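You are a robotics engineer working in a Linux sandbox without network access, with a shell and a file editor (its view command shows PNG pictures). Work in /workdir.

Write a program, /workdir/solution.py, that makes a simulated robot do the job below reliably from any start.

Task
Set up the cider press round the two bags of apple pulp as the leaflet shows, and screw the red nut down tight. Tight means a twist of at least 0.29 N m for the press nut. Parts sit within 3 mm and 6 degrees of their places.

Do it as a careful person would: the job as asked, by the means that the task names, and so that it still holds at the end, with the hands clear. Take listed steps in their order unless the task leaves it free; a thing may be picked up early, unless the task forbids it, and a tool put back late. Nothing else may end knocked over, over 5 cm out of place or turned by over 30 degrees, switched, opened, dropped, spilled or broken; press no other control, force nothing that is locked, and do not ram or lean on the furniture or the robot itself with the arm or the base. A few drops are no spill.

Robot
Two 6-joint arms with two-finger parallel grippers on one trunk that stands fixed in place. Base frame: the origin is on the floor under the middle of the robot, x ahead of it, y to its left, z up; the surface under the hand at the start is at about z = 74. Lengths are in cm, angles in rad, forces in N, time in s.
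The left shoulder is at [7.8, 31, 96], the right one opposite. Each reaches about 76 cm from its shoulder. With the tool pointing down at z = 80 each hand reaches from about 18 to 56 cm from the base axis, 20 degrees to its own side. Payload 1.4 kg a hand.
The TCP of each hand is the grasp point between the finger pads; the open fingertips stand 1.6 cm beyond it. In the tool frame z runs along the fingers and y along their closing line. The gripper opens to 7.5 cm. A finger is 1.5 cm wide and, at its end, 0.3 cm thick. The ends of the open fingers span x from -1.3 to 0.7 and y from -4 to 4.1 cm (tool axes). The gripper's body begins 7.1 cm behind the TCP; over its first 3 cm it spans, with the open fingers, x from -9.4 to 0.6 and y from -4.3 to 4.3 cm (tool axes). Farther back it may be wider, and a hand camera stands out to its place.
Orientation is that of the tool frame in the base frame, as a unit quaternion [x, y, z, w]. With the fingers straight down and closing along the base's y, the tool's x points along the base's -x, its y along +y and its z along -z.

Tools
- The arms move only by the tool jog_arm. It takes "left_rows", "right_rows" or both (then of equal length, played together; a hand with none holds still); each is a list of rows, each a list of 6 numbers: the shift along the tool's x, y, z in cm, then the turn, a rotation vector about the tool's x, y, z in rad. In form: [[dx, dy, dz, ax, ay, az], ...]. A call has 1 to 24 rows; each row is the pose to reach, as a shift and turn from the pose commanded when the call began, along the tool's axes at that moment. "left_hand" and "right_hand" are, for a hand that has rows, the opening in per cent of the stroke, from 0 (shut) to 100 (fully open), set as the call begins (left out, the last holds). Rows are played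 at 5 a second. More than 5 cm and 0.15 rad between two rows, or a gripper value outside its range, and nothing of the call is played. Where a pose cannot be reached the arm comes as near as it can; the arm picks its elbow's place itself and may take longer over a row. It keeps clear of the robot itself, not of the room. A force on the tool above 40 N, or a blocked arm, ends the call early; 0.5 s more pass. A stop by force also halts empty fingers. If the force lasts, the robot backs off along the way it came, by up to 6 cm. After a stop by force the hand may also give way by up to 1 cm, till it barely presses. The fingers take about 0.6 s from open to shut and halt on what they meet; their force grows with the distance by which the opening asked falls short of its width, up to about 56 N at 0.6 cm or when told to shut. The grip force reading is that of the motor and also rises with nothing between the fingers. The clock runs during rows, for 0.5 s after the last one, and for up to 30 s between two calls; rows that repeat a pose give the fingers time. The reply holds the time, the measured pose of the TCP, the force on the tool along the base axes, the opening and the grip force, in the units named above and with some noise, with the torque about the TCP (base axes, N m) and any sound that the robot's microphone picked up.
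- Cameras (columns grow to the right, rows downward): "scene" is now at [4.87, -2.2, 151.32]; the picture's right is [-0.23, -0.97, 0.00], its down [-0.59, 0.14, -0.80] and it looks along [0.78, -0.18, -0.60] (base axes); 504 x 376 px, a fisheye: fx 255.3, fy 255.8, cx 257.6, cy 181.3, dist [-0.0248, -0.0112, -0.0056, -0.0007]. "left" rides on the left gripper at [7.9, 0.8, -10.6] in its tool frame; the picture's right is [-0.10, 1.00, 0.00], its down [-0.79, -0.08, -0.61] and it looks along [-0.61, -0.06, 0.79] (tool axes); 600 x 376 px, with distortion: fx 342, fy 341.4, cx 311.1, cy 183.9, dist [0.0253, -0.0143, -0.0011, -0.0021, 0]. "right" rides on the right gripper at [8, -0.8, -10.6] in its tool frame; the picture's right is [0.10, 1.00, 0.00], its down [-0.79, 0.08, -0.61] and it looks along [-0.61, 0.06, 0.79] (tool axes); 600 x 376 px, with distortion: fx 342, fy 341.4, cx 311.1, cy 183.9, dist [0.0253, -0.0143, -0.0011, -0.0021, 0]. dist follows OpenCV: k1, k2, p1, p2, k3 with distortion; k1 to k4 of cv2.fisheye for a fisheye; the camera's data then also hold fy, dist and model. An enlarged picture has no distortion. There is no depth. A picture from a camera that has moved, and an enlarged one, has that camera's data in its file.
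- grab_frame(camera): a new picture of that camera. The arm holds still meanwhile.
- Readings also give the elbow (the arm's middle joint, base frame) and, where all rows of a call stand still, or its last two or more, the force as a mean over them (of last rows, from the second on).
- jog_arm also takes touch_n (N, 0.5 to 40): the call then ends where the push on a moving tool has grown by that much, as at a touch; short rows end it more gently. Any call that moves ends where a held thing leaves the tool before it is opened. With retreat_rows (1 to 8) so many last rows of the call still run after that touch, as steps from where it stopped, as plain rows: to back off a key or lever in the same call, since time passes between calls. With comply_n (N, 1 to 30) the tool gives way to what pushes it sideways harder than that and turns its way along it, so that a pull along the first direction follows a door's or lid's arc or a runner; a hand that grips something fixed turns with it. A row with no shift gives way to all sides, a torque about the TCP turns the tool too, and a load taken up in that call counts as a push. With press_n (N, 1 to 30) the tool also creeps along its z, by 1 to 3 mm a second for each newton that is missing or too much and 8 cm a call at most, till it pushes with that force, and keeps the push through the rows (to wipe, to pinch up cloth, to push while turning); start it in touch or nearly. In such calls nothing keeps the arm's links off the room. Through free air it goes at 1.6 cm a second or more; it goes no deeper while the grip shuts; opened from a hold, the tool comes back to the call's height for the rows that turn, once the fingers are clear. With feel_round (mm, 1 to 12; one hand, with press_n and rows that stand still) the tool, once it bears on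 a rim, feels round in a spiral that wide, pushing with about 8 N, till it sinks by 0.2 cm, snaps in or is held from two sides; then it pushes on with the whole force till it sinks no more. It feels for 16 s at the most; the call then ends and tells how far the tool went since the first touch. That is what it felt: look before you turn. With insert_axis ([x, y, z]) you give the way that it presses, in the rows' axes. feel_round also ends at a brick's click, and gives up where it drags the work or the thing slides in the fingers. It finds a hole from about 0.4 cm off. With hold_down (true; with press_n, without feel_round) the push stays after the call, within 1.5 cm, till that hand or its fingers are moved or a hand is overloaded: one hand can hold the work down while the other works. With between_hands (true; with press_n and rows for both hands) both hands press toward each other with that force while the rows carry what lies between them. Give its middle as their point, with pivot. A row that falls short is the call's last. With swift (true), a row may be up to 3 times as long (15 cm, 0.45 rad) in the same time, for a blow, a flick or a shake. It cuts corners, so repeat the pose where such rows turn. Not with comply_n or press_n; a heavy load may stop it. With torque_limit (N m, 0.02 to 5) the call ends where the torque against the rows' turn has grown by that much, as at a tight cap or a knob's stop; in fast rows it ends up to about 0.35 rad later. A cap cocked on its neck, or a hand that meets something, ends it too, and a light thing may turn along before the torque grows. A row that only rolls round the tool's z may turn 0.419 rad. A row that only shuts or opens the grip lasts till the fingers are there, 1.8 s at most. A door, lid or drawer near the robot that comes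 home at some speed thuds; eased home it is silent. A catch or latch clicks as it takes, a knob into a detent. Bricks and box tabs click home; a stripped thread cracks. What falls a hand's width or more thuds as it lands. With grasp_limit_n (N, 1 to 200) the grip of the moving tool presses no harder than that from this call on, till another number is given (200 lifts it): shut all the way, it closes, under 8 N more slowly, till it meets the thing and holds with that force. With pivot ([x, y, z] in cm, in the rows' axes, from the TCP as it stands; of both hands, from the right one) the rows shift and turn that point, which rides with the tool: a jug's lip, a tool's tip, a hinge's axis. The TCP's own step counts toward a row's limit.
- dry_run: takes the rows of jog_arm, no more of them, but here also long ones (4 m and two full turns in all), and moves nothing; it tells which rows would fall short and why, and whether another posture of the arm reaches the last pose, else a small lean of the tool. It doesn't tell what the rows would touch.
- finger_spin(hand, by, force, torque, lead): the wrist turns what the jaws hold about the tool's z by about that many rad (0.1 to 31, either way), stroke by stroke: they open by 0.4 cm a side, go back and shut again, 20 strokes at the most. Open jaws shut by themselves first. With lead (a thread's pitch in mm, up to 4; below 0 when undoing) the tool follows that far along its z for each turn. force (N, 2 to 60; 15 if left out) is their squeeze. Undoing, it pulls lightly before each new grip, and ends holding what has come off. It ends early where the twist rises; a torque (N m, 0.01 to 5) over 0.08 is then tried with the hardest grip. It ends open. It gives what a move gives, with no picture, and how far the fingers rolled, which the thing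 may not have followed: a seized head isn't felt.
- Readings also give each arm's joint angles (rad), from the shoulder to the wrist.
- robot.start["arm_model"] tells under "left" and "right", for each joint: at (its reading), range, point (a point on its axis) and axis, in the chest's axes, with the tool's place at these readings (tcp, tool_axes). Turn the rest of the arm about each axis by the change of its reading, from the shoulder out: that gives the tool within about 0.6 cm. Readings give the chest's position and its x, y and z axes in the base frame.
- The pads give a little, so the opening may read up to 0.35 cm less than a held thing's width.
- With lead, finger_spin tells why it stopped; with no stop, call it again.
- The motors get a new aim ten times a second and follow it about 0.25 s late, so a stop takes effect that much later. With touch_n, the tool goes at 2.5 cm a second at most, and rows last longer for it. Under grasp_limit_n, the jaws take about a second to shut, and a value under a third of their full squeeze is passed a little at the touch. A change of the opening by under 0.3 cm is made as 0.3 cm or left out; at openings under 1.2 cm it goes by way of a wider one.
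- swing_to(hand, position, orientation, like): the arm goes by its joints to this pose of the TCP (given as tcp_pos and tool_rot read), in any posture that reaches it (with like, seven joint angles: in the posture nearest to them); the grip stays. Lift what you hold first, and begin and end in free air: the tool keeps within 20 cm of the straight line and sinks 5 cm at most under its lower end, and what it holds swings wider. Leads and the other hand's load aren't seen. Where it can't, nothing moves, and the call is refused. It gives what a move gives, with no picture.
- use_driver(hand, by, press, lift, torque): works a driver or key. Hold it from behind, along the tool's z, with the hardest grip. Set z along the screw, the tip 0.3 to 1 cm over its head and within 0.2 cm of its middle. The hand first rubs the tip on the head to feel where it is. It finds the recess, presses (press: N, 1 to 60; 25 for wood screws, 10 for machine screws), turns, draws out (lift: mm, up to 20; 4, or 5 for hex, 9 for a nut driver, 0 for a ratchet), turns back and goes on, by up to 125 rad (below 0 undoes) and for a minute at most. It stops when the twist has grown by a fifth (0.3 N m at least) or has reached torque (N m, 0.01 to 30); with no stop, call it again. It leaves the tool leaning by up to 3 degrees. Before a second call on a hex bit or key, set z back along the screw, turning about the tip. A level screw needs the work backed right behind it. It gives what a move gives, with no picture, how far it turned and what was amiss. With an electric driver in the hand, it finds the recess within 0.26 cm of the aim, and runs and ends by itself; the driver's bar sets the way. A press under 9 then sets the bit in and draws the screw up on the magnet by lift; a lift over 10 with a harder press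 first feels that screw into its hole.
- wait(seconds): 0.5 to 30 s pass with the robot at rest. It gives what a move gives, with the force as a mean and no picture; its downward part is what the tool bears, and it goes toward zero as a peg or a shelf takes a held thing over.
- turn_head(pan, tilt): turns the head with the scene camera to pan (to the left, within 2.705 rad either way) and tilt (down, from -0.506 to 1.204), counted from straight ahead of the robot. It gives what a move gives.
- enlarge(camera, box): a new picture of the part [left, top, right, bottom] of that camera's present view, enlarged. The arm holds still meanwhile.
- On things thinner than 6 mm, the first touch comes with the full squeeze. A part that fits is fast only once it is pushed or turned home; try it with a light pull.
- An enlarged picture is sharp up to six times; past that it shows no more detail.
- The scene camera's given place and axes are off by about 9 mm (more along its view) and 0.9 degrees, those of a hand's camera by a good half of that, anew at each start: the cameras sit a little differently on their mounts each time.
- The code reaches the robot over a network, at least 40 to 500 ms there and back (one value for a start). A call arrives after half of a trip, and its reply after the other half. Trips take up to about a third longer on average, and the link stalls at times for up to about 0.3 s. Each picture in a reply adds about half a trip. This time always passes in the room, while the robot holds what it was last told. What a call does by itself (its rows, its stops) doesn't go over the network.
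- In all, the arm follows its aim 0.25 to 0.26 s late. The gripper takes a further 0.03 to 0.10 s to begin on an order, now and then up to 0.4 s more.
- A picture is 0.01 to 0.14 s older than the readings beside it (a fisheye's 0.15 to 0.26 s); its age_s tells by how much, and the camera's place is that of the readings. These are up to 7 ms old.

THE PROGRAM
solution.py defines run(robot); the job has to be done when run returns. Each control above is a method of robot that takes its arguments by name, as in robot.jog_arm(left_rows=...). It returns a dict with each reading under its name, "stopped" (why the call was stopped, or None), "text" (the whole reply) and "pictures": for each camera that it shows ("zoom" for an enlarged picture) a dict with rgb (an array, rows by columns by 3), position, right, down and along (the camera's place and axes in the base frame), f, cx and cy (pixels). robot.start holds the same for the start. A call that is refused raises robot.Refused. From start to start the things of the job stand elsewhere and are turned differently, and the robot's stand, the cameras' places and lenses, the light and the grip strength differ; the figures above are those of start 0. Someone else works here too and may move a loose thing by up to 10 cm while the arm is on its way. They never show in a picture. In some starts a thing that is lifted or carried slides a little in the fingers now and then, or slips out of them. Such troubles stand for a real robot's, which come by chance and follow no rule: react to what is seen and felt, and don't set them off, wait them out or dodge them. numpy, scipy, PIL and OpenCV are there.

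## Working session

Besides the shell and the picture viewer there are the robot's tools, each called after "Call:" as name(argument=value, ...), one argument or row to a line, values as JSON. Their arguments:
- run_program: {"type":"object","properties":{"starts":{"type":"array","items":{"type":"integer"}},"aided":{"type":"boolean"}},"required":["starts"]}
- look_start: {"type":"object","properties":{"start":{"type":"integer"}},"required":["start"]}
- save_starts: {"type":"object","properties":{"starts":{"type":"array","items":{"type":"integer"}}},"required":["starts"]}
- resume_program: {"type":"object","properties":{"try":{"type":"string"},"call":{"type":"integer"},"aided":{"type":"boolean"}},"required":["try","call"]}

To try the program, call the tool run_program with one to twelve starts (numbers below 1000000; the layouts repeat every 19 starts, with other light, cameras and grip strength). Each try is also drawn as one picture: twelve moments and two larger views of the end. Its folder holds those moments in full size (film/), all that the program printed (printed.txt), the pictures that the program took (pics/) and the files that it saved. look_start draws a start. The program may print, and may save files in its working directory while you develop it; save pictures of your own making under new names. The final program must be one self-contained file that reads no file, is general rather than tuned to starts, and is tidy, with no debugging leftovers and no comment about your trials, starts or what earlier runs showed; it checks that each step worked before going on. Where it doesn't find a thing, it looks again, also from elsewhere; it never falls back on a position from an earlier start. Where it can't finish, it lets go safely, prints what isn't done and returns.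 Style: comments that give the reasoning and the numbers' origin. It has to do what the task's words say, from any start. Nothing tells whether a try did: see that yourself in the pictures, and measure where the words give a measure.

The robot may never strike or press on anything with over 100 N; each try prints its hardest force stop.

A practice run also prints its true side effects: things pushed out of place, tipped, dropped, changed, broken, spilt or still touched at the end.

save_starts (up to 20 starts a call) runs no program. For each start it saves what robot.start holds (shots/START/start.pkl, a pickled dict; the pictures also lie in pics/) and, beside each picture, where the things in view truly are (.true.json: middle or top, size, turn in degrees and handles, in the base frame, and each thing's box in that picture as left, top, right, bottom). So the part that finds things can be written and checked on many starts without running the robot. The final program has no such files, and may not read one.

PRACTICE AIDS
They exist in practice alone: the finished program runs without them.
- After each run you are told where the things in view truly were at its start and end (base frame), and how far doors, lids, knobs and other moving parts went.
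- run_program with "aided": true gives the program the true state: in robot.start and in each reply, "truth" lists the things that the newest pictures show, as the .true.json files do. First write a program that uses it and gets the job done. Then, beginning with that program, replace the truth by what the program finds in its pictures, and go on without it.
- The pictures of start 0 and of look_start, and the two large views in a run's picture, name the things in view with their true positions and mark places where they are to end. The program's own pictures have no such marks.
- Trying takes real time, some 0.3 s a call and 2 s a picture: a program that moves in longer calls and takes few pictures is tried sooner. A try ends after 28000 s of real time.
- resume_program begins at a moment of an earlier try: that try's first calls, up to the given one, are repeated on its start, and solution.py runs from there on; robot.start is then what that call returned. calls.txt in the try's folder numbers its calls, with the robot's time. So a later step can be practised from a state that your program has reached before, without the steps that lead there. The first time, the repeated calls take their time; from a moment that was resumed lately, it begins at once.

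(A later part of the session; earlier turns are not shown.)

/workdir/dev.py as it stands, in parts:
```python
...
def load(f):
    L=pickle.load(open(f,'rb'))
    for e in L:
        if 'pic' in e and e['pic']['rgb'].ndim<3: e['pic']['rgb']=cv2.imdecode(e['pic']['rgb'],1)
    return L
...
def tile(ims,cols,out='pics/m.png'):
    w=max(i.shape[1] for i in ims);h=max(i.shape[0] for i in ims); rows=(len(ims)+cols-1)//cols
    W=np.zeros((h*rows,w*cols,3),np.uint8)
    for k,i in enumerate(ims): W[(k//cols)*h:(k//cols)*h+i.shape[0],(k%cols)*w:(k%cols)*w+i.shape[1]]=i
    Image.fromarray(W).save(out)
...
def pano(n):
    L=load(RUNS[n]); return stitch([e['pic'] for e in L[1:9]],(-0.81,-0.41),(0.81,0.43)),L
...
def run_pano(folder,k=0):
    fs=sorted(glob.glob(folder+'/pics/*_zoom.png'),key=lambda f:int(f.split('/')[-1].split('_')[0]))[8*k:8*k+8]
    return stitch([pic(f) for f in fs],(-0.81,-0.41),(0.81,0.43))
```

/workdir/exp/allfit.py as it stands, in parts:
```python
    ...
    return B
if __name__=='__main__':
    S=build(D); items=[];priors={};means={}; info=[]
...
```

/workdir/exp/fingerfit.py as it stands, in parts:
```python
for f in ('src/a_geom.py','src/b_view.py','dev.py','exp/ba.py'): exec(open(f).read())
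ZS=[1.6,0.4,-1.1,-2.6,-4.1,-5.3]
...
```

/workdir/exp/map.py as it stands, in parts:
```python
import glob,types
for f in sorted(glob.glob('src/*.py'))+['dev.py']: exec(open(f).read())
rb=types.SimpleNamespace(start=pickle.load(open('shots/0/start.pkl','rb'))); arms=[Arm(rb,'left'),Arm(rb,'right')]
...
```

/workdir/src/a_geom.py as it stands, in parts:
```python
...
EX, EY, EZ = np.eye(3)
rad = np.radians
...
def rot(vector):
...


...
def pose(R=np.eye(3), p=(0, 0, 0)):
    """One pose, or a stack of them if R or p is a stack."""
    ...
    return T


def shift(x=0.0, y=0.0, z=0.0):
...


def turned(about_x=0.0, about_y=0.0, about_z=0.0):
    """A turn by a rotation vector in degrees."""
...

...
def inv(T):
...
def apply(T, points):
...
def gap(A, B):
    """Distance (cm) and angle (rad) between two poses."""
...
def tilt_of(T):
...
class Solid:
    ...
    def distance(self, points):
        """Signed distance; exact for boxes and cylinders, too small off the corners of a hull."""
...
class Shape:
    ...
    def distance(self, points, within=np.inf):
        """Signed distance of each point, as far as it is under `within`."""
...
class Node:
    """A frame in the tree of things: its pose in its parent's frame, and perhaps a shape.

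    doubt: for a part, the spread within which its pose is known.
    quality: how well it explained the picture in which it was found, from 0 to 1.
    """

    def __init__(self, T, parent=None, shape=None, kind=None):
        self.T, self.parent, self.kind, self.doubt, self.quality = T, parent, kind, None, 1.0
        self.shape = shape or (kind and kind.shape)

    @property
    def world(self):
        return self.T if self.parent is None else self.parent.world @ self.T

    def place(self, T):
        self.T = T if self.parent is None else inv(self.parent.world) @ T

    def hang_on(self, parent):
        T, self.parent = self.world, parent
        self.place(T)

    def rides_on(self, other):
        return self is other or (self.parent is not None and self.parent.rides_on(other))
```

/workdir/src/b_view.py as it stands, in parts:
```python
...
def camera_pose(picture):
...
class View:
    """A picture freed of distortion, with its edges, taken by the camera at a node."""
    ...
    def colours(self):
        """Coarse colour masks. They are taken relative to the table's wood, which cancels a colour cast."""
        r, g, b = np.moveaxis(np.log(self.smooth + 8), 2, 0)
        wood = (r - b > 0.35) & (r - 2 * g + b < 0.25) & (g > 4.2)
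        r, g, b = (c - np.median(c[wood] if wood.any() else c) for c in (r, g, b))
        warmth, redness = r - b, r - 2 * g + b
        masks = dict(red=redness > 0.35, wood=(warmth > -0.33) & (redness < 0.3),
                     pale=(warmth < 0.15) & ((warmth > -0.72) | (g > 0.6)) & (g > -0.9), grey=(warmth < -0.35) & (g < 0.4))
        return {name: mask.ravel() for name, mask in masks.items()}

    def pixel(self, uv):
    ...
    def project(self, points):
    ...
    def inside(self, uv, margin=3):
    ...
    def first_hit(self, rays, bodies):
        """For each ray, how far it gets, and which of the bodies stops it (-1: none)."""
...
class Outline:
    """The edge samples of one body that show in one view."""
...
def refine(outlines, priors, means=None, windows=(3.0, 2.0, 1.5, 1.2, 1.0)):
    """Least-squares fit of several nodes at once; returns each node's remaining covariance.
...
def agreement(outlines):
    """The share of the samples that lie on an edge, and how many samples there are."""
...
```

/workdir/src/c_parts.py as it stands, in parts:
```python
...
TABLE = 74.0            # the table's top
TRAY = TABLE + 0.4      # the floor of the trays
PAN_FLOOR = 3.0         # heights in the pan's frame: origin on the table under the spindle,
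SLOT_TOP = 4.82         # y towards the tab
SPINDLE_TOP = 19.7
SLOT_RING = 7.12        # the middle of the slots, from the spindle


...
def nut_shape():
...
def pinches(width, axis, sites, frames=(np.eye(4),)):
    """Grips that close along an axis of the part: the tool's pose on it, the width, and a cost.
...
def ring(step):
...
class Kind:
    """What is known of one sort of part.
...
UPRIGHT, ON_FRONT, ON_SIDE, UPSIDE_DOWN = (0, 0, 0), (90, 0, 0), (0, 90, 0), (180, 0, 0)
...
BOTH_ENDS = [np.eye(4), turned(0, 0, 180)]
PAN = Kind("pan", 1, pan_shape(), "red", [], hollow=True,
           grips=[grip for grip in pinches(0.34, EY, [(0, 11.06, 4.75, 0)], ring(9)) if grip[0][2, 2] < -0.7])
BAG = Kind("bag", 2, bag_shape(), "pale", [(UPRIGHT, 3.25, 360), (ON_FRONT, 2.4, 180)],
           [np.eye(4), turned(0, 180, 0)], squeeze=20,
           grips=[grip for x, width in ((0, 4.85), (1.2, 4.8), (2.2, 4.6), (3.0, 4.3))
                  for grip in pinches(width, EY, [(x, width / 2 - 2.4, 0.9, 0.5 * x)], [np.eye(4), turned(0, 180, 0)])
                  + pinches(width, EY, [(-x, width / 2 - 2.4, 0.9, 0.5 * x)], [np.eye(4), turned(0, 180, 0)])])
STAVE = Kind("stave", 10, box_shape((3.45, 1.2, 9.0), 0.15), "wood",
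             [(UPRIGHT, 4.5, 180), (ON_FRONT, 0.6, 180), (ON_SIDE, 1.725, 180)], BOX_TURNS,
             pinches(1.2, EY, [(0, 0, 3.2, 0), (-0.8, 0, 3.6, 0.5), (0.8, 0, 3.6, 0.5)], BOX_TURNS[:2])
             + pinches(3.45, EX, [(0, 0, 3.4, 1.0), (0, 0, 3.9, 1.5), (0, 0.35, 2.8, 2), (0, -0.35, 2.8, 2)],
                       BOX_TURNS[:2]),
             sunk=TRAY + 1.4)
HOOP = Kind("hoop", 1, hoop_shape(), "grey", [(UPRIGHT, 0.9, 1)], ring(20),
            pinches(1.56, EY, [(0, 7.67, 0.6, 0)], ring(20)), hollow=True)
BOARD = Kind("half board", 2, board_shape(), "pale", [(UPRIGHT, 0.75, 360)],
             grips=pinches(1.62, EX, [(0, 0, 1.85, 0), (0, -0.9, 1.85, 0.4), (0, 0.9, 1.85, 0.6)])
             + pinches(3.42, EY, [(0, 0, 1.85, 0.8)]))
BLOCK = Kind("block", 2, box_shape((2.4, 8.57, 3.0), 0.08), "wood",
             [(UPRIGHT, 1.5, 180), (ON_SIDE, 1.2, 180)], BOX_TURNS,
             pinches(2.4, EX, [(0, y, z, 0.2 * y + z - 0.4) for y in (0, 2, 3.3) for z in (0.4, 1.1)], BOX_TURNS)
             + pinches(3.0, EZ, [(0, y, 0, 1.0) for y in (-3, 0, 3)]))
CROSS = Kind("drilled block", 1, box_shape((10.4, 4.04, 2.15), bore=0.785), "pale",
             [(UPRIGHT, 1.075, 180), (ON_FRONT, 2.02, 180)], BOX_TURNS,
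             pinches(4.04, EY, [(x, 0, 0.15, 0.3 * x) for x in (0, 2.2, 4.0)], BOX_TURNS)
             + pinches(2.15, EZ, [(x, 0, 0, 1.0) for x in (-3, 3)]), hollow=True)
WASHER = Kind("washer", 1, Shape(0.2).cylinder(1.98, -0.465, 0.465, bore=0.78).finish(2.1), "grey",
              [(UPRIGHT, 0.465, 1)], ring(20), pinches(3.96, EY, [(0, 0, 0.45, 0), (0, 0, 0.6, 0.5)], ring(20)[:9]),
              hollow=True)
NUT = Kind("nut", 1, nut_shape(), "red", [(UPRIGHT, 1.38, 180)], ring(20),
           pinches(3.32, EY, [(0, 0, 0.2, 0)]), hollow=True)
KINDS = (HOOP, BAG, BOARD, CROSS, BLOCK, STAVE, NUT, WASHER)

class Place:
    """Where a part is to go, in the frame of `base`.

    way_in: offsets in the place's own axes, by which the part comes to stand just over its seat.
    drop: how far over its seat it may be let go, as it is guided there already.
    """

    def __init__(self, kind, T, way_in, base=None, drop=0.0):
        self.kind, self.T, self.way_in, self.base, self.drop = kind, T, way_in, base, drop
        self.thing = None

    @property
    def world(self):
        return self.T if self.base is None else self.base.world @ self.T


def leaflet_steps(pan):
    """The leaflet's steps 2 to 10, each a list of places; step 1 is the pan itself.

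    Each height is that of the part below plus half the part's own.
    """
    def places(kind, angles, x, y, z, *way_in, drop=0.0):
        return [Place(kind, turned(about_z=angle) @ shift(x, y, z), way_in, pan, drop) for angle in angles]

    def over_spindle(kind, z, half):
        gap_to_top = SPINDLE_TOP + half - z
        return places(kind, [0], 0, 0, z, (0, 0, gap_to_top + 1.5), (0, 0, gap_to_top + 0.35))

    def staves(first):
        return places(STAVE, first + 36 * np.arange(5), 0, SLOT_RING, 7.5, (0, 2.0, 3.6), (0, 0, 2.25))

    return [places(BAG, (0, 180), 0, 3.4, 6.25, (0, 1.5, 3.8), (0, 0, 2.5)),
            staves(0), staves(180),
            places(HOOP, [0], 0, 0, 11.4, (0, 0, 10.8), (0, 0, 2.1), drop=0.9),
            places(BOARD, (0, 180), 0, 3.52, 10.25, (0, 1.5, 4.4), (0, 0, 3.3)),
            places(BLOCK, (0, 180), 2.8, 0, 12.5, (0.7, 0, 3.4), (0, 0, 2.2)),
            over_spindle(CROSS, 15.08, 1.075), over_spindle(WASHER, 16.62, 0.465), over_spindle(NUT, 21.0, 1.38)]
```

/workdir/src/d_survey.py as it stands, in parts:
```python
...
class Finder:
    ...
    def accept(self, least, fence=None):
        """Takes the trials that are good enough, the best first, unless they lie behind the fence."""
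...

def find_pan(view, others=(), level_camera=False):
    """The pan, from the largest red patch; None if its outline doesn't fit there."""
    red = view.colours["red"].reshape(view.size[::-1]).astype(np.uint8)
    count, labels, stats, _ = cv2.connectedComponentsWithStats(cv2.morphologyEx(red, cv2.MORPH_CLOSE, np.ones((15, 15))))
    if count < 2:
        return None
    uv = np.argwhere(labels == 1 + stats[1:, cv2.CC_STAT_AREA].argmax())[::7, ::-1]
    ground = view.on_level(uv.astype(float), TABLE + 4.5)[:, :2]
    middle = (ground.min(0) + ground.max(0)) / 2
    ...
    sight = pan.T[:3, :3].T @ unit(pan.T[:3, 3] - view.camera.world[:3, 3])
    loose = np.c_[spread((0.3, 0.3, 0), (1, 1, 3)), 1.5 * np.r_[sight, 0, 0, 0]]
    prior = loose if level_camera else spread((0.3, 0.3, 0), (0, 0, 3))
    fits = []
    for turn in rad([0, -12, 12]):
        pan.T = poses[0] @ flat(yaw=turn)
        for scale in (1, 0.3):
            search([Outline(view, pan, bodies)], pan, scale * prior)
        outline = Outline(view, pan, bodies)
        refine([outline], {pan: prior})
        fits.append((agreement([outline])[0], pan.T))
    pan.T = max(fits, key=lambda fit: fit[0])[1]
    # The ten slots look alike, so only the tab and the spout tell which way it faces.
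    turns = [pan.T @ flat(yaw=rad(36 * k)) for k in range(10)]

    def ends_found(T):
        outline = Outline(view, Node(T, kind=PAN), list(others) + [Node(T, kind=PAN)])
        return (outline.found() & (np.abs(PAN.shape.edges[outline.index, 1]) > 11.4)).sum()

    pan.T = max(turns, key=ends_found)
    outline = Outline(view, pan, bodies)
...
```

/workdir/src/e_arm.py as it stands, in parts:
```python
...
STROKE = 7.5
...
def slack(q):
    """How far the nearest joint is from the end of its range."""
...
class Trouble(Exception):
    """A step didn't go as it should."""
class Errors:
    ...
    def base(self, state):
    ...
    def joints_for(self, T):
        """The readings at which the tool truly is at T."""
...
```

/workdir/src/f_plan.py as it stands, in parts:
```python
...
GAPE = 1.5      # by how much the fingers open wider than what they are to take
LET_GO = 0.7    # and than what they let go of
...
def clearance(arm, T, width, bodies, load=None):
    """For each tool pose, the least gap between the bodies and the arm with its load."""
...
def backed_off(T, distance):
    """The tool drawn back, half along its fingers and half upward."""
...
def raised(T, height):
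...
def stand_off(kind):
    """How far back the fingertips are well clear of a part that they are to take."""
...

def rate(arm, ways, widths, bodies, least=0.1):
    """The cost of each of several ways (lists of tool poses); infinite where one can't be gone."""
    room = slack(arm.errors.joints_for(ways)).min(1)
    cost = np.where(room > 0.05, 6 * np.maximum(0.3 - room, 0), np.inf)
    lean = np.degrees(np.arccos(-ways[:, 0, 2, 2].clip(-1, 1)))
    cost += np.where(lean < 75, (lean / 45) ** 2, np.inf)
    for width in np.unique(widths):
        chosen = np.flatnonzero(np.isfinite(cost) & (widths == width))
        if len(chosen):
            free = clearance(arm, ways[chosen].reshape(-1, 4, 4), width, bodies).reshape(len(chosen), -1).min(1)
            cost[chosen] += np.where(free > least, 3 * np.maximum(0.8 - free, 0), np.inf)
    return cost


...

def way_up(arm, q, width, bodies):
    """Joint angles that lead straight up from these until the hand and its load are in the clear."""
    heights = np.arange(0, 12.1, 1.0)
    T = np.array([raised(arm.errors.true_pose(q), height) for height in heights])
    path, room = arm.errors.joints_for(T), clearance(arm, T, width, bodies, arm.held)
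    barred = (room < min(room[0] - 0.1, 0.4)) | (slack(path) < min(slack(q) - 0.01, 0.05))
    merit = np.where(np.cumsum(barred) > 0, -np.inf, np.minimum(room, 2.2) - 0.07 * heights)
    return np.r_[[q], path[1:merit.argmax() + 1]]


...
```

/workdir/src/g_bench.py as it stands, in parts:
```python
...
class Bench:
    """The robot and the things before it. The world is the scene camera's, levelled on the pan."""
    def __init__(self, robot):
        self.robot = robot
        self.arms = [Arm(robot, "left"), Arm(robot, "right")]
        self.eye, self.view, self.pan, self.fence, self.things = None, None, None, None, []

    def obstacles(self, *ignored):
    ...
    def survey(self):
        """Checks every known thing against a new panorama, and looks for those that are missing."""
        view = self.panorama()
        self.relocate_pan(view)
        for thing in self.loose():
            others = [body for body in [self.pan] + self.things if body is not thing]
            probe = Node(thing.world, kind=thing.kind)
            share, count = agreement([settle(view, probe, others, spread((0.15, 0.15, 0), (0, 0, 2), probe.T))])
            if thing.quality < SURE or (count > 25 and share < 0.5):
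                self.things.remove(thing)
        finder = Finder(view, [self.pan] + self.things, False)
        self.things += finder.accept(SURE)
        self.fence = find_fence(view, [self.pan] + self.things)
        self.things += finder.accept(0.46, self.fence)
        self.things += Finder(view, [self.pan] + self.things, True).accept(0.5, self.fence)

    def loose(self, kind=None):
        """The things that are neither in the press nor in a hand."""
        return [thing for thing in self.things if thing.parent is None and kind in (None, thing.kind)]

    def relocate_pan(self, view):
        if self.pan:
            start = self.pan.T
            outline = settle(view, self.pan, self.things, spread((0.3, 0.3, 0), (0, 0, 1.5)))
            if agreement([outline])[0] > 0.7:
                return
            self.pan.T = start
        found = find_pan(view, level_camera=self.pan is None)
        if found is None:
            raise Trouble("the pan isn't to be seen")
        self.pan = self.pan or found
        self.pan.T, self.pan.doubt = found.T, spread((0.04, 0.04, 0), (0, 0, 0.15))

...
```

View /workdir/pics/m.png

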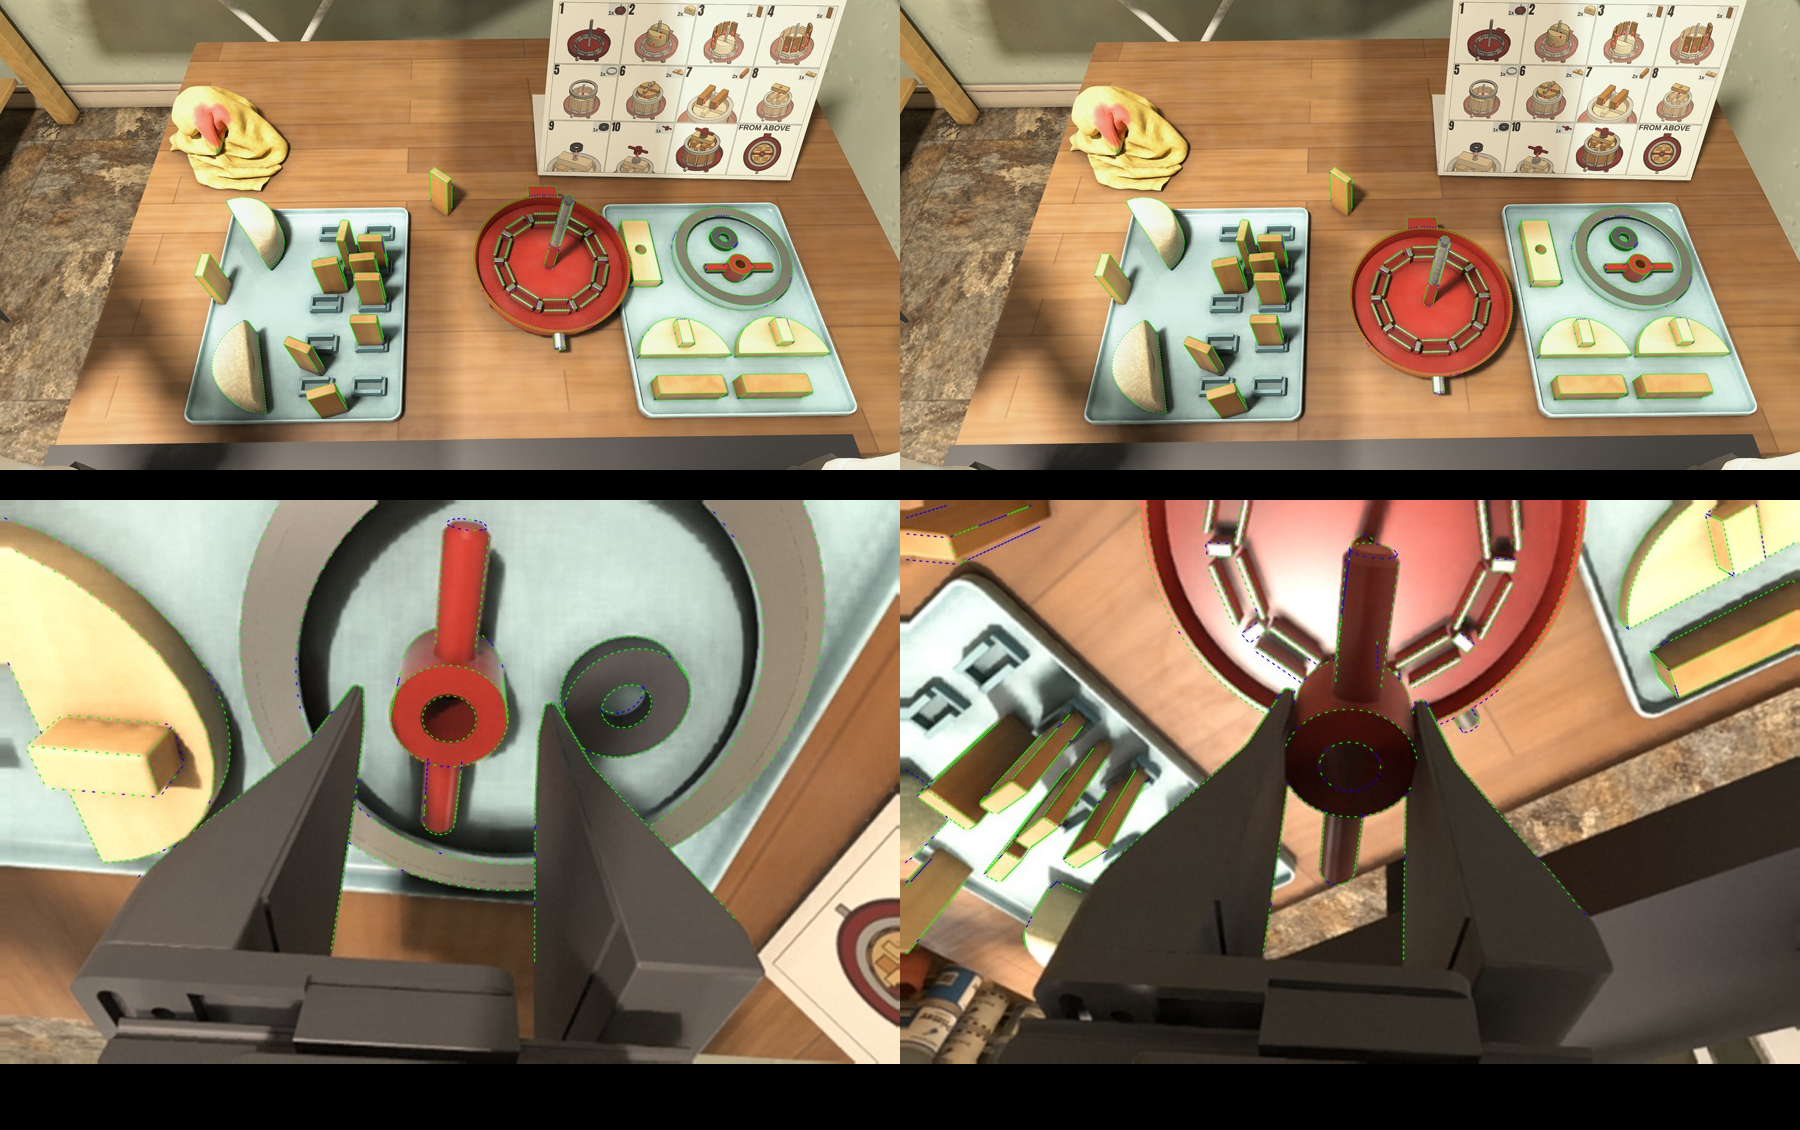

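```bash
cd /workdir
python3 - <<'E'
s=open('src/c_parts.py').read()
s=s.replace('''NUT = Kind("nut", 1, nut_shape(), "red", [(UPRIGHT, 1.38, 180)], ring(20),
           pinches(3.32, EY, [(0, 0, 0.2, 0)]), hollow=True)''','''NUT = Kind("nut", 1, nut_shape(), "red", [(UPRIGHT, 1.38, 180)], BOTH_ENDS,
           [(turned(about_z=skew) @ T, width, abs(skew) / 30) for skew in (0, -15, 15, -28, 28)
            for T, width, _ in pinches(3.32, EY, [(0, 0, 0.2, 0)])], hollow=True)''')
s=s.replace('''grips=pinches(1.62, EX, [(0, 0, 1.85, 0), (0, -0.9, 1.85, 0.4), (0, 0.9, 1.85, 0.6)])''','''grips=pinches(1.62, EX, [(0, 0, 1.85, 0), (0, -0.9, 1.85, 0.4), (0, 0.9, 1.85, 0.6),
                                      (0, 0, 2.2, 1.0), (0, -0.8, 2.2, 1.2)])''')
a=s.index('class Place:')
s=s[:a]+'''class Place:
    """Where a part is to go, in the frame of `base`.

    way_in: offsets in the place's own axes, by which the part comes to stand just over its seat.
    guided: whether a slot or the spindle leads it from there on.
    drop: how far over its seat it may be let go.
    graze: by how much the fingers may come closer to the press than is usual.
    turns: the turns of the part that will do.
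    """

    def __init__(self, kind, T, way_in, base=None, guided=False, drop=0.0, graze=0.0, turns=None):
        self.kind, self.T, self.way_in, self.base = kind, T, way_in, base
        self.guided, self.drop, self.graze = guided, drop, graze
        self.turns = kind.alike if turns is None else np.array(turns)
        self.thing = None

    @property
    def world(self):
        return self.T if self.base is None else self.base.world @ self.T

    def error(self, thing):
        """How far (cm) and by what angle a thing is off this place."""
        offset = inv(self.world) @ thing.world
        angle = tilt_of(offset) if len(self.turns) > 4 else gap(self.turns, offset)[1].min()
        return np.linalg.norm(offset[:3, 3]), angle


def leaflet_steps(pan):
    """The leaflet's steps 2 to 10, each a list of places; step 1 is the pan itself.

    Each part stands on the one before it, so the heights add up from the pan's floor.
    """
    bags, boards, blocks, cross, washer = PAN_FLOOR + np.cumsum([0, 6.45, 1.5, 3.0, 2.15])

    def places(kind, angles, x, y, z, *way_in, **options):
        return [Place(kind, turned(about_z=angle) @ shift(x, y, z), way_in, pan, **options) for angle in angles]

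    def on_spindle(kind, foot, **options):
        rise = SPINDLE_TOP - foot
        return places(kind, [0], 0, 0, foot + kind.rests[0][0][2, 3], (0, 0, rise + 1.5), (0, 0, rise + 0.4),
                      guided=True, **options)

    def staves(first):
        rise = SLOT_TOP - PAN_FLOOR
        return places(STAVE, first + 36 * np.arange(5), 0, SLOT_RING, PAN_FLOOR + 4.5,
                      (0, 2.0, rise + 1.8), (0, 0, rise + 0.45), guided=True)

    return [places(BAG, (0, 180), 0, 3.4, bags + 3.25, (0, 1.5, 3.8), (0, 0, 2.3)),
            staves(0), staves(180),
            # The inner finger would land on a stave, so the hoop is let go once its skirt has hold of them.
            places(HOOP, [0], 0, 0, PAN_FLOOR + 8.4, (0, 0, 10.8), (0, 0, 2.1), guided=True, drop=0.9),
            # Behind the spindle, a board can only be reached with the spindle between the fingers.
            places(BOARD, (0, 180), 0, 3.52, boards + 0.75, (0, 1.5, 4.4), (0, 0, 3.3), drop=0.3, graze=0.3),
            places(BLOCK, (0, 180), 2.8, 0, blocks + 1.5, (0.7, 0, 3.4), (0, 0, 2.2)),
            on_spindle(CROSS, cross), on_spindle(WASHER, washer),
            on_spindle(NUT, THREAD_START, turns=ring(20))]
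'''
s=s.replace("SPINDLE_TOP = 19.7\n","SPINDLE_TOP = 19.7\nTHREAD_START = 18.95     # where the nut's underside comes to rest before it is turned\n").replace("PAN_FLOOR = 3.0 ","PAN_FLOOR = 3.3 ")
open('src/c_parts.py','w').write(s)

s=open('src/d_survey.py').read()
old=s[s.index("    # The ten slots look alike"):s.index("    outline = Outline(view, pan, bodies)\n    refine([outline], {pan: prior})\n    if agreement")]
s=s.replace(old,"    face_pan(view, pan, others)\n")
s=s.replace('def find_pan(','''def face_pan(view, pan, others):
    """The ten slots look alike, so only the tab and the spout tell which way the pan faces."""
    start, counts = pan.T, []
    for T in ring(36):
        pan.T = start @ T
        outline = Outline(view, pan, list(others) + [pan])
        counts.append((outline.found() & (np.abs(PAN.shape.edges[outline.index, 1]) > 11.4)).sum())
    counts[0] += 3      # a draw leaves it as it was
    pan.T = start @ ring(36)[np.argmax(counts)]


def find_pan(''')
s+='''

class Ground:
    """Where the table or a tray is bare, within an area that is known to be table."""

    CELL = 0.5

    def __init__(self, view, bodies, area):
        self.low = area[0]
        self.cells = np.dstack(np.meshgrid(*(np.arange(a, b, self.CELL) for a, b in area.T), indexing="ij"))
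        wood = cv2.medianBlur(view.colours["table"].reshape(view.size[::-1]).astype(np.uint8), 7).ravel() > 0
        # A tray's floor is plain; its rim and its holders show edges.
        smooth = cv2.dilate(view.ridge.astype(np.uint8), np.ones((7, 7))).ravel() == 0
        self.room = {}
        for level, mask in ((TRAY, smooth & ~view.colours["wood"]), (TABLE, wood)):
            points = np.dstack([self.cells, np.full(self.cells.shape[:2], level)]).reshape(-1, 3)
            uv = view.project(points)
            seen = view.inside(uv) & (view.first_hit(points - view.camera.world[:3, 3], bodies)[1] < 0)
            bare = (seen & mask[view.pixel(uv)]).reshape(self.cells.shape[:2])
            self.room[level] = cv2.distanceTransform(np.pad(bare, 1).astype(np.uint8), cv2.DIST_L2, 5) * self.CELL
        self.cluttered = self.cells[seen.reshape(bare.shape) & ~bare]

    def spots(self, kind):
        """The poses in which a part would stand on bare ground with 0.6 cm to spare."""
        rest, period = kind.rests[0]
        foot = apply(rest, kind.points)[:, :2]
        foot = np.r_[foot[ConvexHull(foot).vertices], foot[::5] * 0.6, foot[::9]]
        xy = self.cells[::3, ::3].reshape(-1, 2)
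        found = []
        for (level, room), yaw in itertools.product(self.room.items(), rad(np.arange(0, period, 15))):
            index = np.rint((xy[:, None] + foot @ rot(yaw * EZ)[:2, :2].T - self.low) / self.CELL).astype(int) + 1
            index = index.clip(0, np.array(room.shape) - 1)
            fits = xy[room[index[..., 0], index[..., 1]].min(1) > 0.6 + self.CELL / 2]
            found.append(pose(rot(yaw * EZ), np.c_[fits, np.full(len(fits), level)]) @ rest)
        return np.concatenate(found)
'''
open('src/d_survey.py','w').write(s)
s=open('src/b_view.py').read()
s=s.replace('''                     pale=(warmth''','''                     table=(np.abs(warmth) < 0.33) & (np.abs(redness) < 0.22),
                     pale=(warmth''')
open('src/b_view.py','w').write(s)

s=open('src/f_plan.py').read()
a=s.index('def rate('); b=s.index('def way_up(')
s=s[:a]+'''class Grips:
    """Ways in which one arm may hold a part: the tool's poses on it, the widths, and what each costs so far."""

    def __init__(self, arm, T, widths, costs):
        good = np.flatnonzero(np.isfinite(costs))
        good = good[np.argsort(costs[good])]
        self.arm, self.T, self.widths, self.costs = arm, T[good], widths[good], costs[good]

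    def plus(self, costs):
        return Grips(self.arm, self.T, self.widths, self.costs + costs)

    def few(self, count=14):
        """The cheapest of each attitude."""
        first = np.sort(np.unique(np.rint(self.T[:, :3, 1:3].reshape(-1, 6) * 8) + 0.0, axis=0, return_index=True)[1])
        first = first[:count]
        return Grips(self.arm, self.T[first], self.widths[first], self.costs[first])

    @property
    def cost(self):
        return self.costs.min(initial=np.inf)


def all_grips(arm, kind):
    return Grips(arm, kind.grips, kind.widths, kind.costs)


def present_grip(arm):
    return Grips(arm, inv(arm.held.T)[None], np.array([arm.width]), np.zeros(1))


def strain(arm, ways):
    """The cost of ways (lists of tool poses) for the joints: they like room, and a tool that hangs down."""
    room = slack(arm.errors.joints_for(ways)).min(1)
    lean = np.degrees(np.arccos(-ways[:, 0, 2, 2].clip(-1, 1)))
    return np.where((room > 0.05) & (lean < 75), 6 * np.maximum(0.3 - room, 0) + (lean / 45) ** 2, np.inf)


def rate(arm, ways, widths, bodies, graze=0.0):
    """The cost of each way with the gaps that it leaves; infinite where it can't be gone."""
    cost = strain(arm, ways) if len(ways) else np.zeros(0)
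    for width in np.unique(widths):
        chosen = np.flatnonzero(np.isfinite(cost) & (widths == width))
        if len(chosen):
            free = clearance(arm, ways[chosen].reshape(-1, 4, 4), width, bodies).reshape(len(chosen), -1).min(1)
            cost[chosen] += np.where(free > 0.1 - graze, 3 * np.maximum(0.8 - free, 0), np.inf)
    return cost


def pick_costs(grips, thing, bodies):
    """The cost of taking a thing where it lies, by each of the grips."""
    T = thing.world @ grips.T
    cost, down = np.full(len(T), np.inf), T[:, 2, 2] < -0.25
    if down.any():
        ways = [backed_off(T[down], k * stand_off(thing.kind)) for k in (0, 0.25, 0.6, 1)] + [raised(T[down], 3)]
        cost[down] = rate(grips.arm, np.stack(ways, 1), np.minimum(grips.widths[down] + GAPE, STROKE), bodies)
    return cost


def way_to(place, T):
    """The tool's poses on the way into a place and out again; T is its pose in the place's frame."""
    way_in = [place.world @ shift(*offset) @ T for offset in place.way_in]
    seated = place.world @ shift(z=place.drop) @ T
    halves = [(a + b) / 2 for a, b in zip(way_in, way_in[1:] + [seated])]
    return np.stack([seated] + way_in + halves + [backed_off(seated, k * stand_off(place.kind)) for k in (0.4, 1)], -3)


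def put_costs(grips, place, bodies):
    """The cost of setting a part into a place, for each of the turns that will do and each grip."""
    T = place.turns[:, None] @ grips.T
    down = (place.world @ T)[..., 2, 2] < -0.25
    costs = np.full(down.shape, np.inf)
    if down.any():
        # A round part has the same few poses over and over; each is rated once.
        widths = np.broadcast_to(grips.widths, down.shape)[down]
        _, first, same = np.unique(np.c_[T[down].reshape(-1, 16), widths].round(3) + 0.0, axis=0,
                                   return_index=True, return_inverse=True)
        costs[down] = rate(grips.arm, way_to(place, T[down][first]), widths[first] + LET_GO, bodies,
                           place.graze)[same.ravel()]
    return costs


def resting_place(bench, thing, holds, onward=None):
    """A bare spot to which one of the holds can bring a thing, and from which an onward grip can take it.

    Returns the cost, that hold and the place. Spots are first ranked by the joints' strain alone, which is quick.
    """
    kind, bodies = thing.kind, bench.obstacles(thing)
    spots = bench.ground.spots(kind)
    spots = spots[np.random.default_rng(0).permutation(len(spots))[:900]]
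    holds, onward = [grips.few() for grips in holds], [grips.few() for grips in onward or []]
    turns = kind.alike[::1 + len(kind.alike) // 7]

    def rough(options):
        best = np.full(len(spots), np.inf)
        for grips in options:
            T = (turns[:, None] @ grips.T).reshape(-1, 4, 4)
            for grip, cost in zip(T, np.tile(grips.costs, len(turns))):
                if len(spots) and (spots[0] @ grip)[2, 2] < -0.25:
                    ways = np.stack([spots @ grip, raised(spots @ grip, 4)], 1)
                    best = np.minimum(best, cost + strain(grips.arm, ways))
        return best

    # A spot hard by other things would leave no room for the hand.
    points = apply(spots, kind.points[::4])
    room = np.min([body.shape.distance(apply(inv(body.world), points.reshape(-1, 3)), 6.0) for body in bodies],
                  axis=0).reshape(points.shape[:2]).min(1)
    estimates = rough(holds) + (rough(onward) if onward else 0) + np.where(room > 1, 0.4 * (6 - room), np.inf)
    best = np.inf, None, None
    for count, k in enumerate(np.argsort(estimates)[:120]):
        if not np.isfinite(estimates[k]) or (count > 15 and best[0] < estimates[k] + 3):
            break
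        place = Place(kind, spots[k], ((0, 0, 2.6), (0, 0, 0.9)))
        hold = min((grips.plus(put_costs(grips, place, bodies).min(0)) for grips in holds), key=lambda g: g.cost)
        cost = hold.cost + 0.4 * (6 - room[k])
        if onward and cost < best[0]:
            cost += min(grips.plus(pick_costs(grips, Node(spots[k] @ turn, kind=kind), bodies)).cost
                        for grips in onward for turn in turns)
        if cost < best[0]:
            best = cost, hold, place
    return best


def plan(bench, place, things):
    """How to get one of the things into a place, or nearer to that: the thing, its grips, and where it goes."""
    bodies = bench.obstacles()
    held = [arm for arm in bench.arms if arm.held]
    onward = [grips.plus(put_costs(grips, place, bench.obstacles(*things[:len(things) == 1])).min(0))
              for grips in (all_grips(arm, place.kind) for arm in bench.arms)]
    if held:
        holds = {held[0].held: [present_grip(held[0])]}
        direct = [(held[0].held, grips.plus(put_costs(grips, place, bodies).min(0))) for grips in holds[held[0].held]]
    else:
        direct = [(thing, grips.plus(pick_costs(grips, thing, bodies) + thing.stigma))
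                  for thing in things for grips in onward]
    thing, grips = min(direct, key=lambda option: option[1].cost)
    best = grips.cost, thing, grips, place
    if best[0] > (np.inf if held else 10) or not np.isfinite(best[0]):
        # One hand can't do it in one go, or only barely: the part is set down on the way and taken anew.
        if not held:
            holds = {thing: [grips.plus(pick_costs(grips, thing, bodies) + thing.stigma)
                             for grips in (all_grips(arm, place.kind) for arm in bench.arms)] for thing in things}
        for thing in sorted(holds, key=lambda thing: min(grips.cost for grips in holds[thing]))[:2]:
            cost, grips, spot = resting_place(bench, thing, holds[thing], onward)
            if cost + 1 < best[0]:
                best = cost + 1, thing, grips, spot
    if not np.isfinite(best[0]):
        raise Trouble(f"no hand can bring a {place.kind.name} to its place")
    return best[1:]


'''+s[b:]
open('src/f_plan.py','w').write(s)
s=open('src/a_geom.py').read()
s=s.replace('''from 0 to 1.
''','''from 0 to 1.
    stigma: a cost for each time that taking it has failed, so that others are tried first.
''').replace("self.T, self.parent, self.kind, self.doubt, self.quality = T, parent, kind, None, 1.0","self.T, self.parent, self.kind = T, parent, kind\n        self.doubt, self.quality, self.stigma = None, 1.0, 0.0")
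open('src/a_geom.py','w').write(s)
s=open('src/g_bench.py').read()
s=s.replace('''.accept(0.5, self.fence)
''','''.accept(0.5, self.fence)
        if self.area is None:
            # The table reaches at least as far as the parts on it do, and the trays a little farther.
            points = np.vstack([apply(thing.world, thing.kind.points)[:, :2] for thing in [self.pan] + self.things])
            self.area = np.array([points.min(0) - 2, points.max(0) + 2])
        self.ground = Ground(view, [self.pan, self.fence] + self.things, self.area)
''').replace('''        self.eye, self.view, self.pan, self.fence, self.things = None, None, None, None, []
''','''        self.eye = self.view = self.pan = self.fence = self.area = self.ground = None
        self.things = []
''').replace('''            if agreement([outline])[0] > 0.7:
                return
''','''            if agreement([outline])[0] > 0.7:
                return face_pan(view, self.pan, self.things)
''')
open('src/g_bench.py','w').write(s)
E
cat > exp/feas.py <<'E'
import glob,types
for f in sorted(glob.glob('src/*.py'))+['dev.py']: exec(open(f).read())
import os
def world(a):
    if a.isdigit(): n=int(a); P=pano(n)[0]
    else: n=int(a.split('start')[-1]); P=run_pano(a)
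    rb=types.SimpleNamespace(start=pickle.load(open(f'shots/{n%19}/start.pkl','rb'))); b=Bench(rb)
    v=View(P,Node(camera_pose(P))); b.eye=v.camera; b.view=v; b.panorama=lambda:v; f=f'data/w{n}.pkl'
    if os.path.exists(f):
        eye,pan,th=pickle.load(open(f,'rb')); b.eye.T=eye; b.pan=Node(pan,kind=PAN); b.things=[Node(T,kind=KINDS[k]) for k,T in th]
    b.survey(); pickle.dump((b.eye.T,b.pan.T,[(KINDS.index(t.kind),t.T) for t in b.things]),open(f,'wb'))
    return n,b
if __name__=='__main__':
  for a in sys.argv[1:]:
    n,b=world(a); t0=time.time(); out=[]; pan=b.pan; x0=pan.T[0,3]
    if x0>48.5: pan.T=shift(47-x0)@pan.T
    for step in leaflet_steps(pan):
        for p in sorted(step,key=lambda p:-p.world[0,3]):
            name=p.kind.name[:2]*(p.kind is not STAVE)
            for k in range(3):
                try: t,g,to=plan(b,p,b.loose(p.kind))
                except (Trouble,ValueError): 
                    t=b.loose(p.kind); out.append(name+':NO'); 
                    if t: t[0].parent,t[0].T=pan,p.T
                    break
                turn=put_costs(g,to,b.obstacles(t))[:,0].argmin(); t.parent,t.T=to.base,to.T@to.turns[turn]
                out.append('%s%s%.0f'%(name,g.arm.name[0].upper(),g.cost)+('' if to is p else '>(%.0f,%.0f)'%tuple(to.T[:2,3])))
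                if to is p: break
    print(n%19,round(x0),round(pan.T[1,3]),'%.0fs'%(time.time()-t0),' '.join(out),flush=True)
E
export OMP_NUM_THREADS=1 OPENBLAS_NUM_THREADS=1; (timeout 560 python3 exp/feas.py 19 22 23 26 > /tmp/a.txt 2>&1 & timeout 560 python3 exp/feas.py 31 33 34 36 >/tmp/b.txt 2>&1; wait); cat /tmp/a.txt /tmp/b.txt
```

```text
0 52 -10 28s ba:NO ba:NO R5 L2 L1 L1 L3 L0>(39,5) R1 L0>(39,5) R1 L5 L5 L6 hoR3 ha:NO ha:NO blR5 blR6 drR2 waR4 nuR1
3 56 0 61s ba:NO ba:NO L5 L2 L1 L1 L2 L1>(45,13) R2 L4 L2>(49,33) L3 L4 L3>(46,33) L1 hoR3 ha:NO ha:NO bl:NO bl:NO drR2 waR4 nuR2
4 37 -5 57s baL1>(22,-15) baR3 baL1>(24,5) baR3 R1 L1 L1 L1 L0 R3 R4 L1 L3>(24,9) R0 :NO hoR2 haR2 haR2>(54,-15) haR3 blR4 blR5 drR1 waR2 nuR1
7 47 -15 36s baL6 baL1>(33,-5) baR3 R2 L3 R1 L2 L6 L0>(33,-2) R1 L1>(33,-2) R1 L4 L3 :NO hoR2 haR4 haR1>(34,-3) haR3 blR5 blR7 drR2 waR4 nuR1
12 37 -13 37s baL1>(24,-1) baR3 baL1>(25,1) baR3 R1 R1 L1 L1 L1 R2 R3 R3 L1 L1 hoR2 haR2 haR1>(27,1) haL3 blR4 blR4 drR1 waR2 nuR0
14 39 1 61s ba:NO ba:NO L1 L1 L1 L1 L0 L0>(25,13) R1 L1 L1 L1 L1 hoR3 haR5 haL4>(59,22) haL3 blL5 blL5 drR1 waR3 nuR1
15 42 -8 35s baL1>(24,-16) baR3 baL1>(27,0) baR3 R1 R1 L2 L1 L1 R3 L2 L1 L1 L5 hoR2 haR3 haR1>(29,-21) haL3 blR5 blL5 drR1 waR3 nuR1
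17 41 -2 43s baL4 baL1>(29,-12) baR3 R2 L1 L1 L1 L0 R2 L2 L1 L2 L4 hoR3 haR5 haR2>(31,-14) haR3 blR5 blR6 drR1 waR3 nuR1
```

```bash
cd /workdir; python3 - <<'E'
s=open('exp/feas.py').read()
s=s.replace("""out.append(name+':NO'); ""","""B=b.obstacles(); G=[all_grips(a,p.kind) for a in b.arms]
                    out.append(name+':NO[put %s pick %s spots %d]'%(np.round([g.plus(put_costs(g,p,B).min(0)).cost for g in G],1),[(x.T[:2,3].round(),np.round([g.plus(pick_costs(g,x,B)).cost for g in G],1)) for x in t],len(b.ground.spots(p.kind))))""").replace("                    t=b.loose(p.kind); B=","                    t=b.loose(p.kind); B=")
s=s.replace("print(n%19,round(x0)","print(n%19,round(x0)").replace("' '.join(out)","' '.join(out).replace('array','')")
open('exp/feas.py','w').write(s)
E
export OMP_NUM_THREADS=1 OPENBLAS_NUM_THREADS=1; (timeout 560 python3 exp/feas.py 19 22 23 26 27 28 29 > /tmp/a.txt 2>&1 & timeout 560 python3 exp/feas.py 33 32 35 37 >/tmp/b.txt 2>&1; wait); cat /tmp/a.txt /tmp/b.txt
```

```text
0 52 -10 33s ba:NO[put [inf 1.6] pick [(([46., 28.]), ([0.4, inf])), (([61., 30.]), ([0.6, inf]))] spots 36] ba:NO[put [inf 2.5] pick [(([61., 30.]), ([0.6, inf]))] spots 36] R5 L2 L1 L1 L3 L0>(39,5) R1 L0>(39,5) R1 L5 L5 L6 hoR3 ha:NO[put [3.8 3.8] pick [(([ 47., -31.]), ([inf, 1.2])), (([ 47., -45.]), ([inf, 1.2]))] spots 9] ha:NO[put [0.6 0.6] pick [(([ 47., -45.]), ([inf, 1.2]))] spots 9] blR5 blR6 drR2 waR4 nuR1
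3 56 0 74s ba:NO[put [2.5 2.9] pick [(([51., 41.]), ([0.4, inf])), (([61., 34.]), ([inf, inf]))] spots 6] ba:NO[put [3.9 inf] pick [(([61., 34.]), ([3.7, inf]))] spots 6] L5 L2 L1 L1 L2 L1>(45,13) R2 L4 L2>(49,33) L3 L4 L3>(46,33) L1 hoR3 ha:NO[put [3.8 3.8] pick [(([ 46., -22.]), ([inf, 1.2])), (([ 46., -36.]), ([inf, 1.2]))] spots 1] ha:NO[put [2.9 3. ] pick [(([ 46., -36.]), ([inf, 1.2]))] spots 1] bl:NO[put [inf inf] pick [(([ 39., -21.]), ([inf, 0.3])), (([ 39., -32.]), ([inf, 0.3]))] spots 66] bl:NO[put [inf inf] pick [(([ 39., -32.]), ([inf, 0.3]))] spots 66] drR2 waR4 nuR2
4 37 -5 58s baL1>(22,-15) baR3 baL1>(24,5) baR3 R1 L1 L1 L1 L0 R3 R4 L1 L3>(24,9) R0 :NO[put [0.3 0.3] pick [(([64., -7.]), ([inf, inf]))] spots 3518] hoR2 haR2 haR2>(54,-15) haR3 blR4 blR5 drR1 waR2 nuR1
7 47 -15 35s baL6 baL1>(33,-5) baR3 R2 L3 R1 L2 L6 L0>(33,-2) R1 L1>(33,-2) R1 L4 L3 :NO[put [1.1 0.3] pick [(([66., -3.]), ([inf, inf]))] spots 1464] hoR2 haR4 haR1>(34,-3) haR3 blR5 blR7 drR2 waR4 nuR1
8 39 -2 52s baL1>(25,-8) baR4 baL1>(25,5) baR3 R1 L1 L1 L1 L0 R5 L2 L1 L2 :NO[put [0.3 0.3] pick [] spots 3125] hoR1 haR3 haR1>(26,11) haL3 blL5 blL6 drR1 waR3 nuR1
9 46 -5 47s baL1>(31,-13) baR3 baL3>(31,0) baR4 L4 L2 L1 L1 L1 R4 R3 L2 L2 L1 hoR3 ha:NO[put [3.8 3.8] pick [(([ 41., -41.]), ([inf, 1.2])), (([ 41., -28.]), ([inf, 1.2]))] spots 127] haR1>(33,8) haL3 blR5 blR5 drR2 waR4 nuR1
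10 51 -7 95s baL0>(32,6) baR3 baL2>(30,3) baR4 R4 L2 L1 L1 L2 L0>(27,14) R1 L1>(29,0) R1 L3 L3 L3 hoR3 ha:NO[put [3.8 3.8] pick [(([ 39., -41.]), ([inf, 1.2])), (([ 39., -28.]), ([inf, 1.2]))] spots 1196] haR1>(32,6) haR3 blR5 blR5 drR2 waR4 nuR1
14 39 1 62s ba:NO[put [inf 3.8] pick [(([29., 40.]), ([inf, inf])), (([67., -1.]), ([inf, inf]))] spots 2036] ba:NO[put [2.5 2.9] pick [(([67., -1.]), ([inf, inf]))] spots 2036] L1 L1 L1 L1 L0 L0>(23,13) R1 L1 L1 L1 L1 hoR3 haR5 haL4>(59,22) haL3 blL5 blL5 drR1 waR3 nuR1
13 51 -15 50s baL1>(39,0) baR5 baL3>(39,0) baR4 R2 L3 R2 R2 R5 L0>(36,0) R1 L0>(36,0) R1 L4 L3>(35,0) R0 :NO[put [1.1 0.3] pick [(([75.,  2.]), ([inf, inf]))] spots 3386] hoR2 haR4 haR2>(38,-1) haR3 blR5 blR0>(39,2) blR5 drR1 waR4 nuR1
16 42 5 104s baL8 ba:NO[put [2.5 inf] pick [(([52., 43.]), ([0.4, inf]))] spots 0] L2 L1 L1 L2 L2 L3>(54,-7) R1 L2 L4>(56,-6) R6 :NO[put [inf 1.1] pick [(([37., 20.]), ([1.3, inf])), (([27., 26.]), ([inf, inf]))] spots 206] :NO[put [0.3 1. ] pick [(([27., 26.]), ([inf, inf]))] spots 206] hoR3 ha:NO[put [2.2 5.5] pick [(([ 34., -30.]), ([inf, 1.6])), (([ 33., -17.]), ([inf,  2.]))] spots 0] ha:NO[put [5.  5.5] pick [(([ 33., -17.]), ([inf,  2.]))] spots 0] bl:NO[put [inf inf] pick [(([ 27., -28.]), ([inf, inf])), (([ 26., -17.]), ([inf, inf]))] spots 5] bl:NO[put [inf inf] pick [(([ 26., -17.]), ([inf, inf]))] spots 5] drR5 waR4 nuR1
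18 40 -13 47s baL0>(24,-3) baR2 baL2>(26,0) baR3 R1 L1 L1 L1 L1 R1 R2 R2 R3 R1 hoR2 haR2 haR2>(27,3) haR3 blR4 bl:NO[put [3.9 4. ] pick [(([ 20., -32.]), ([inf, inf]))] spots 715] drR2 waR2 nuR1
```

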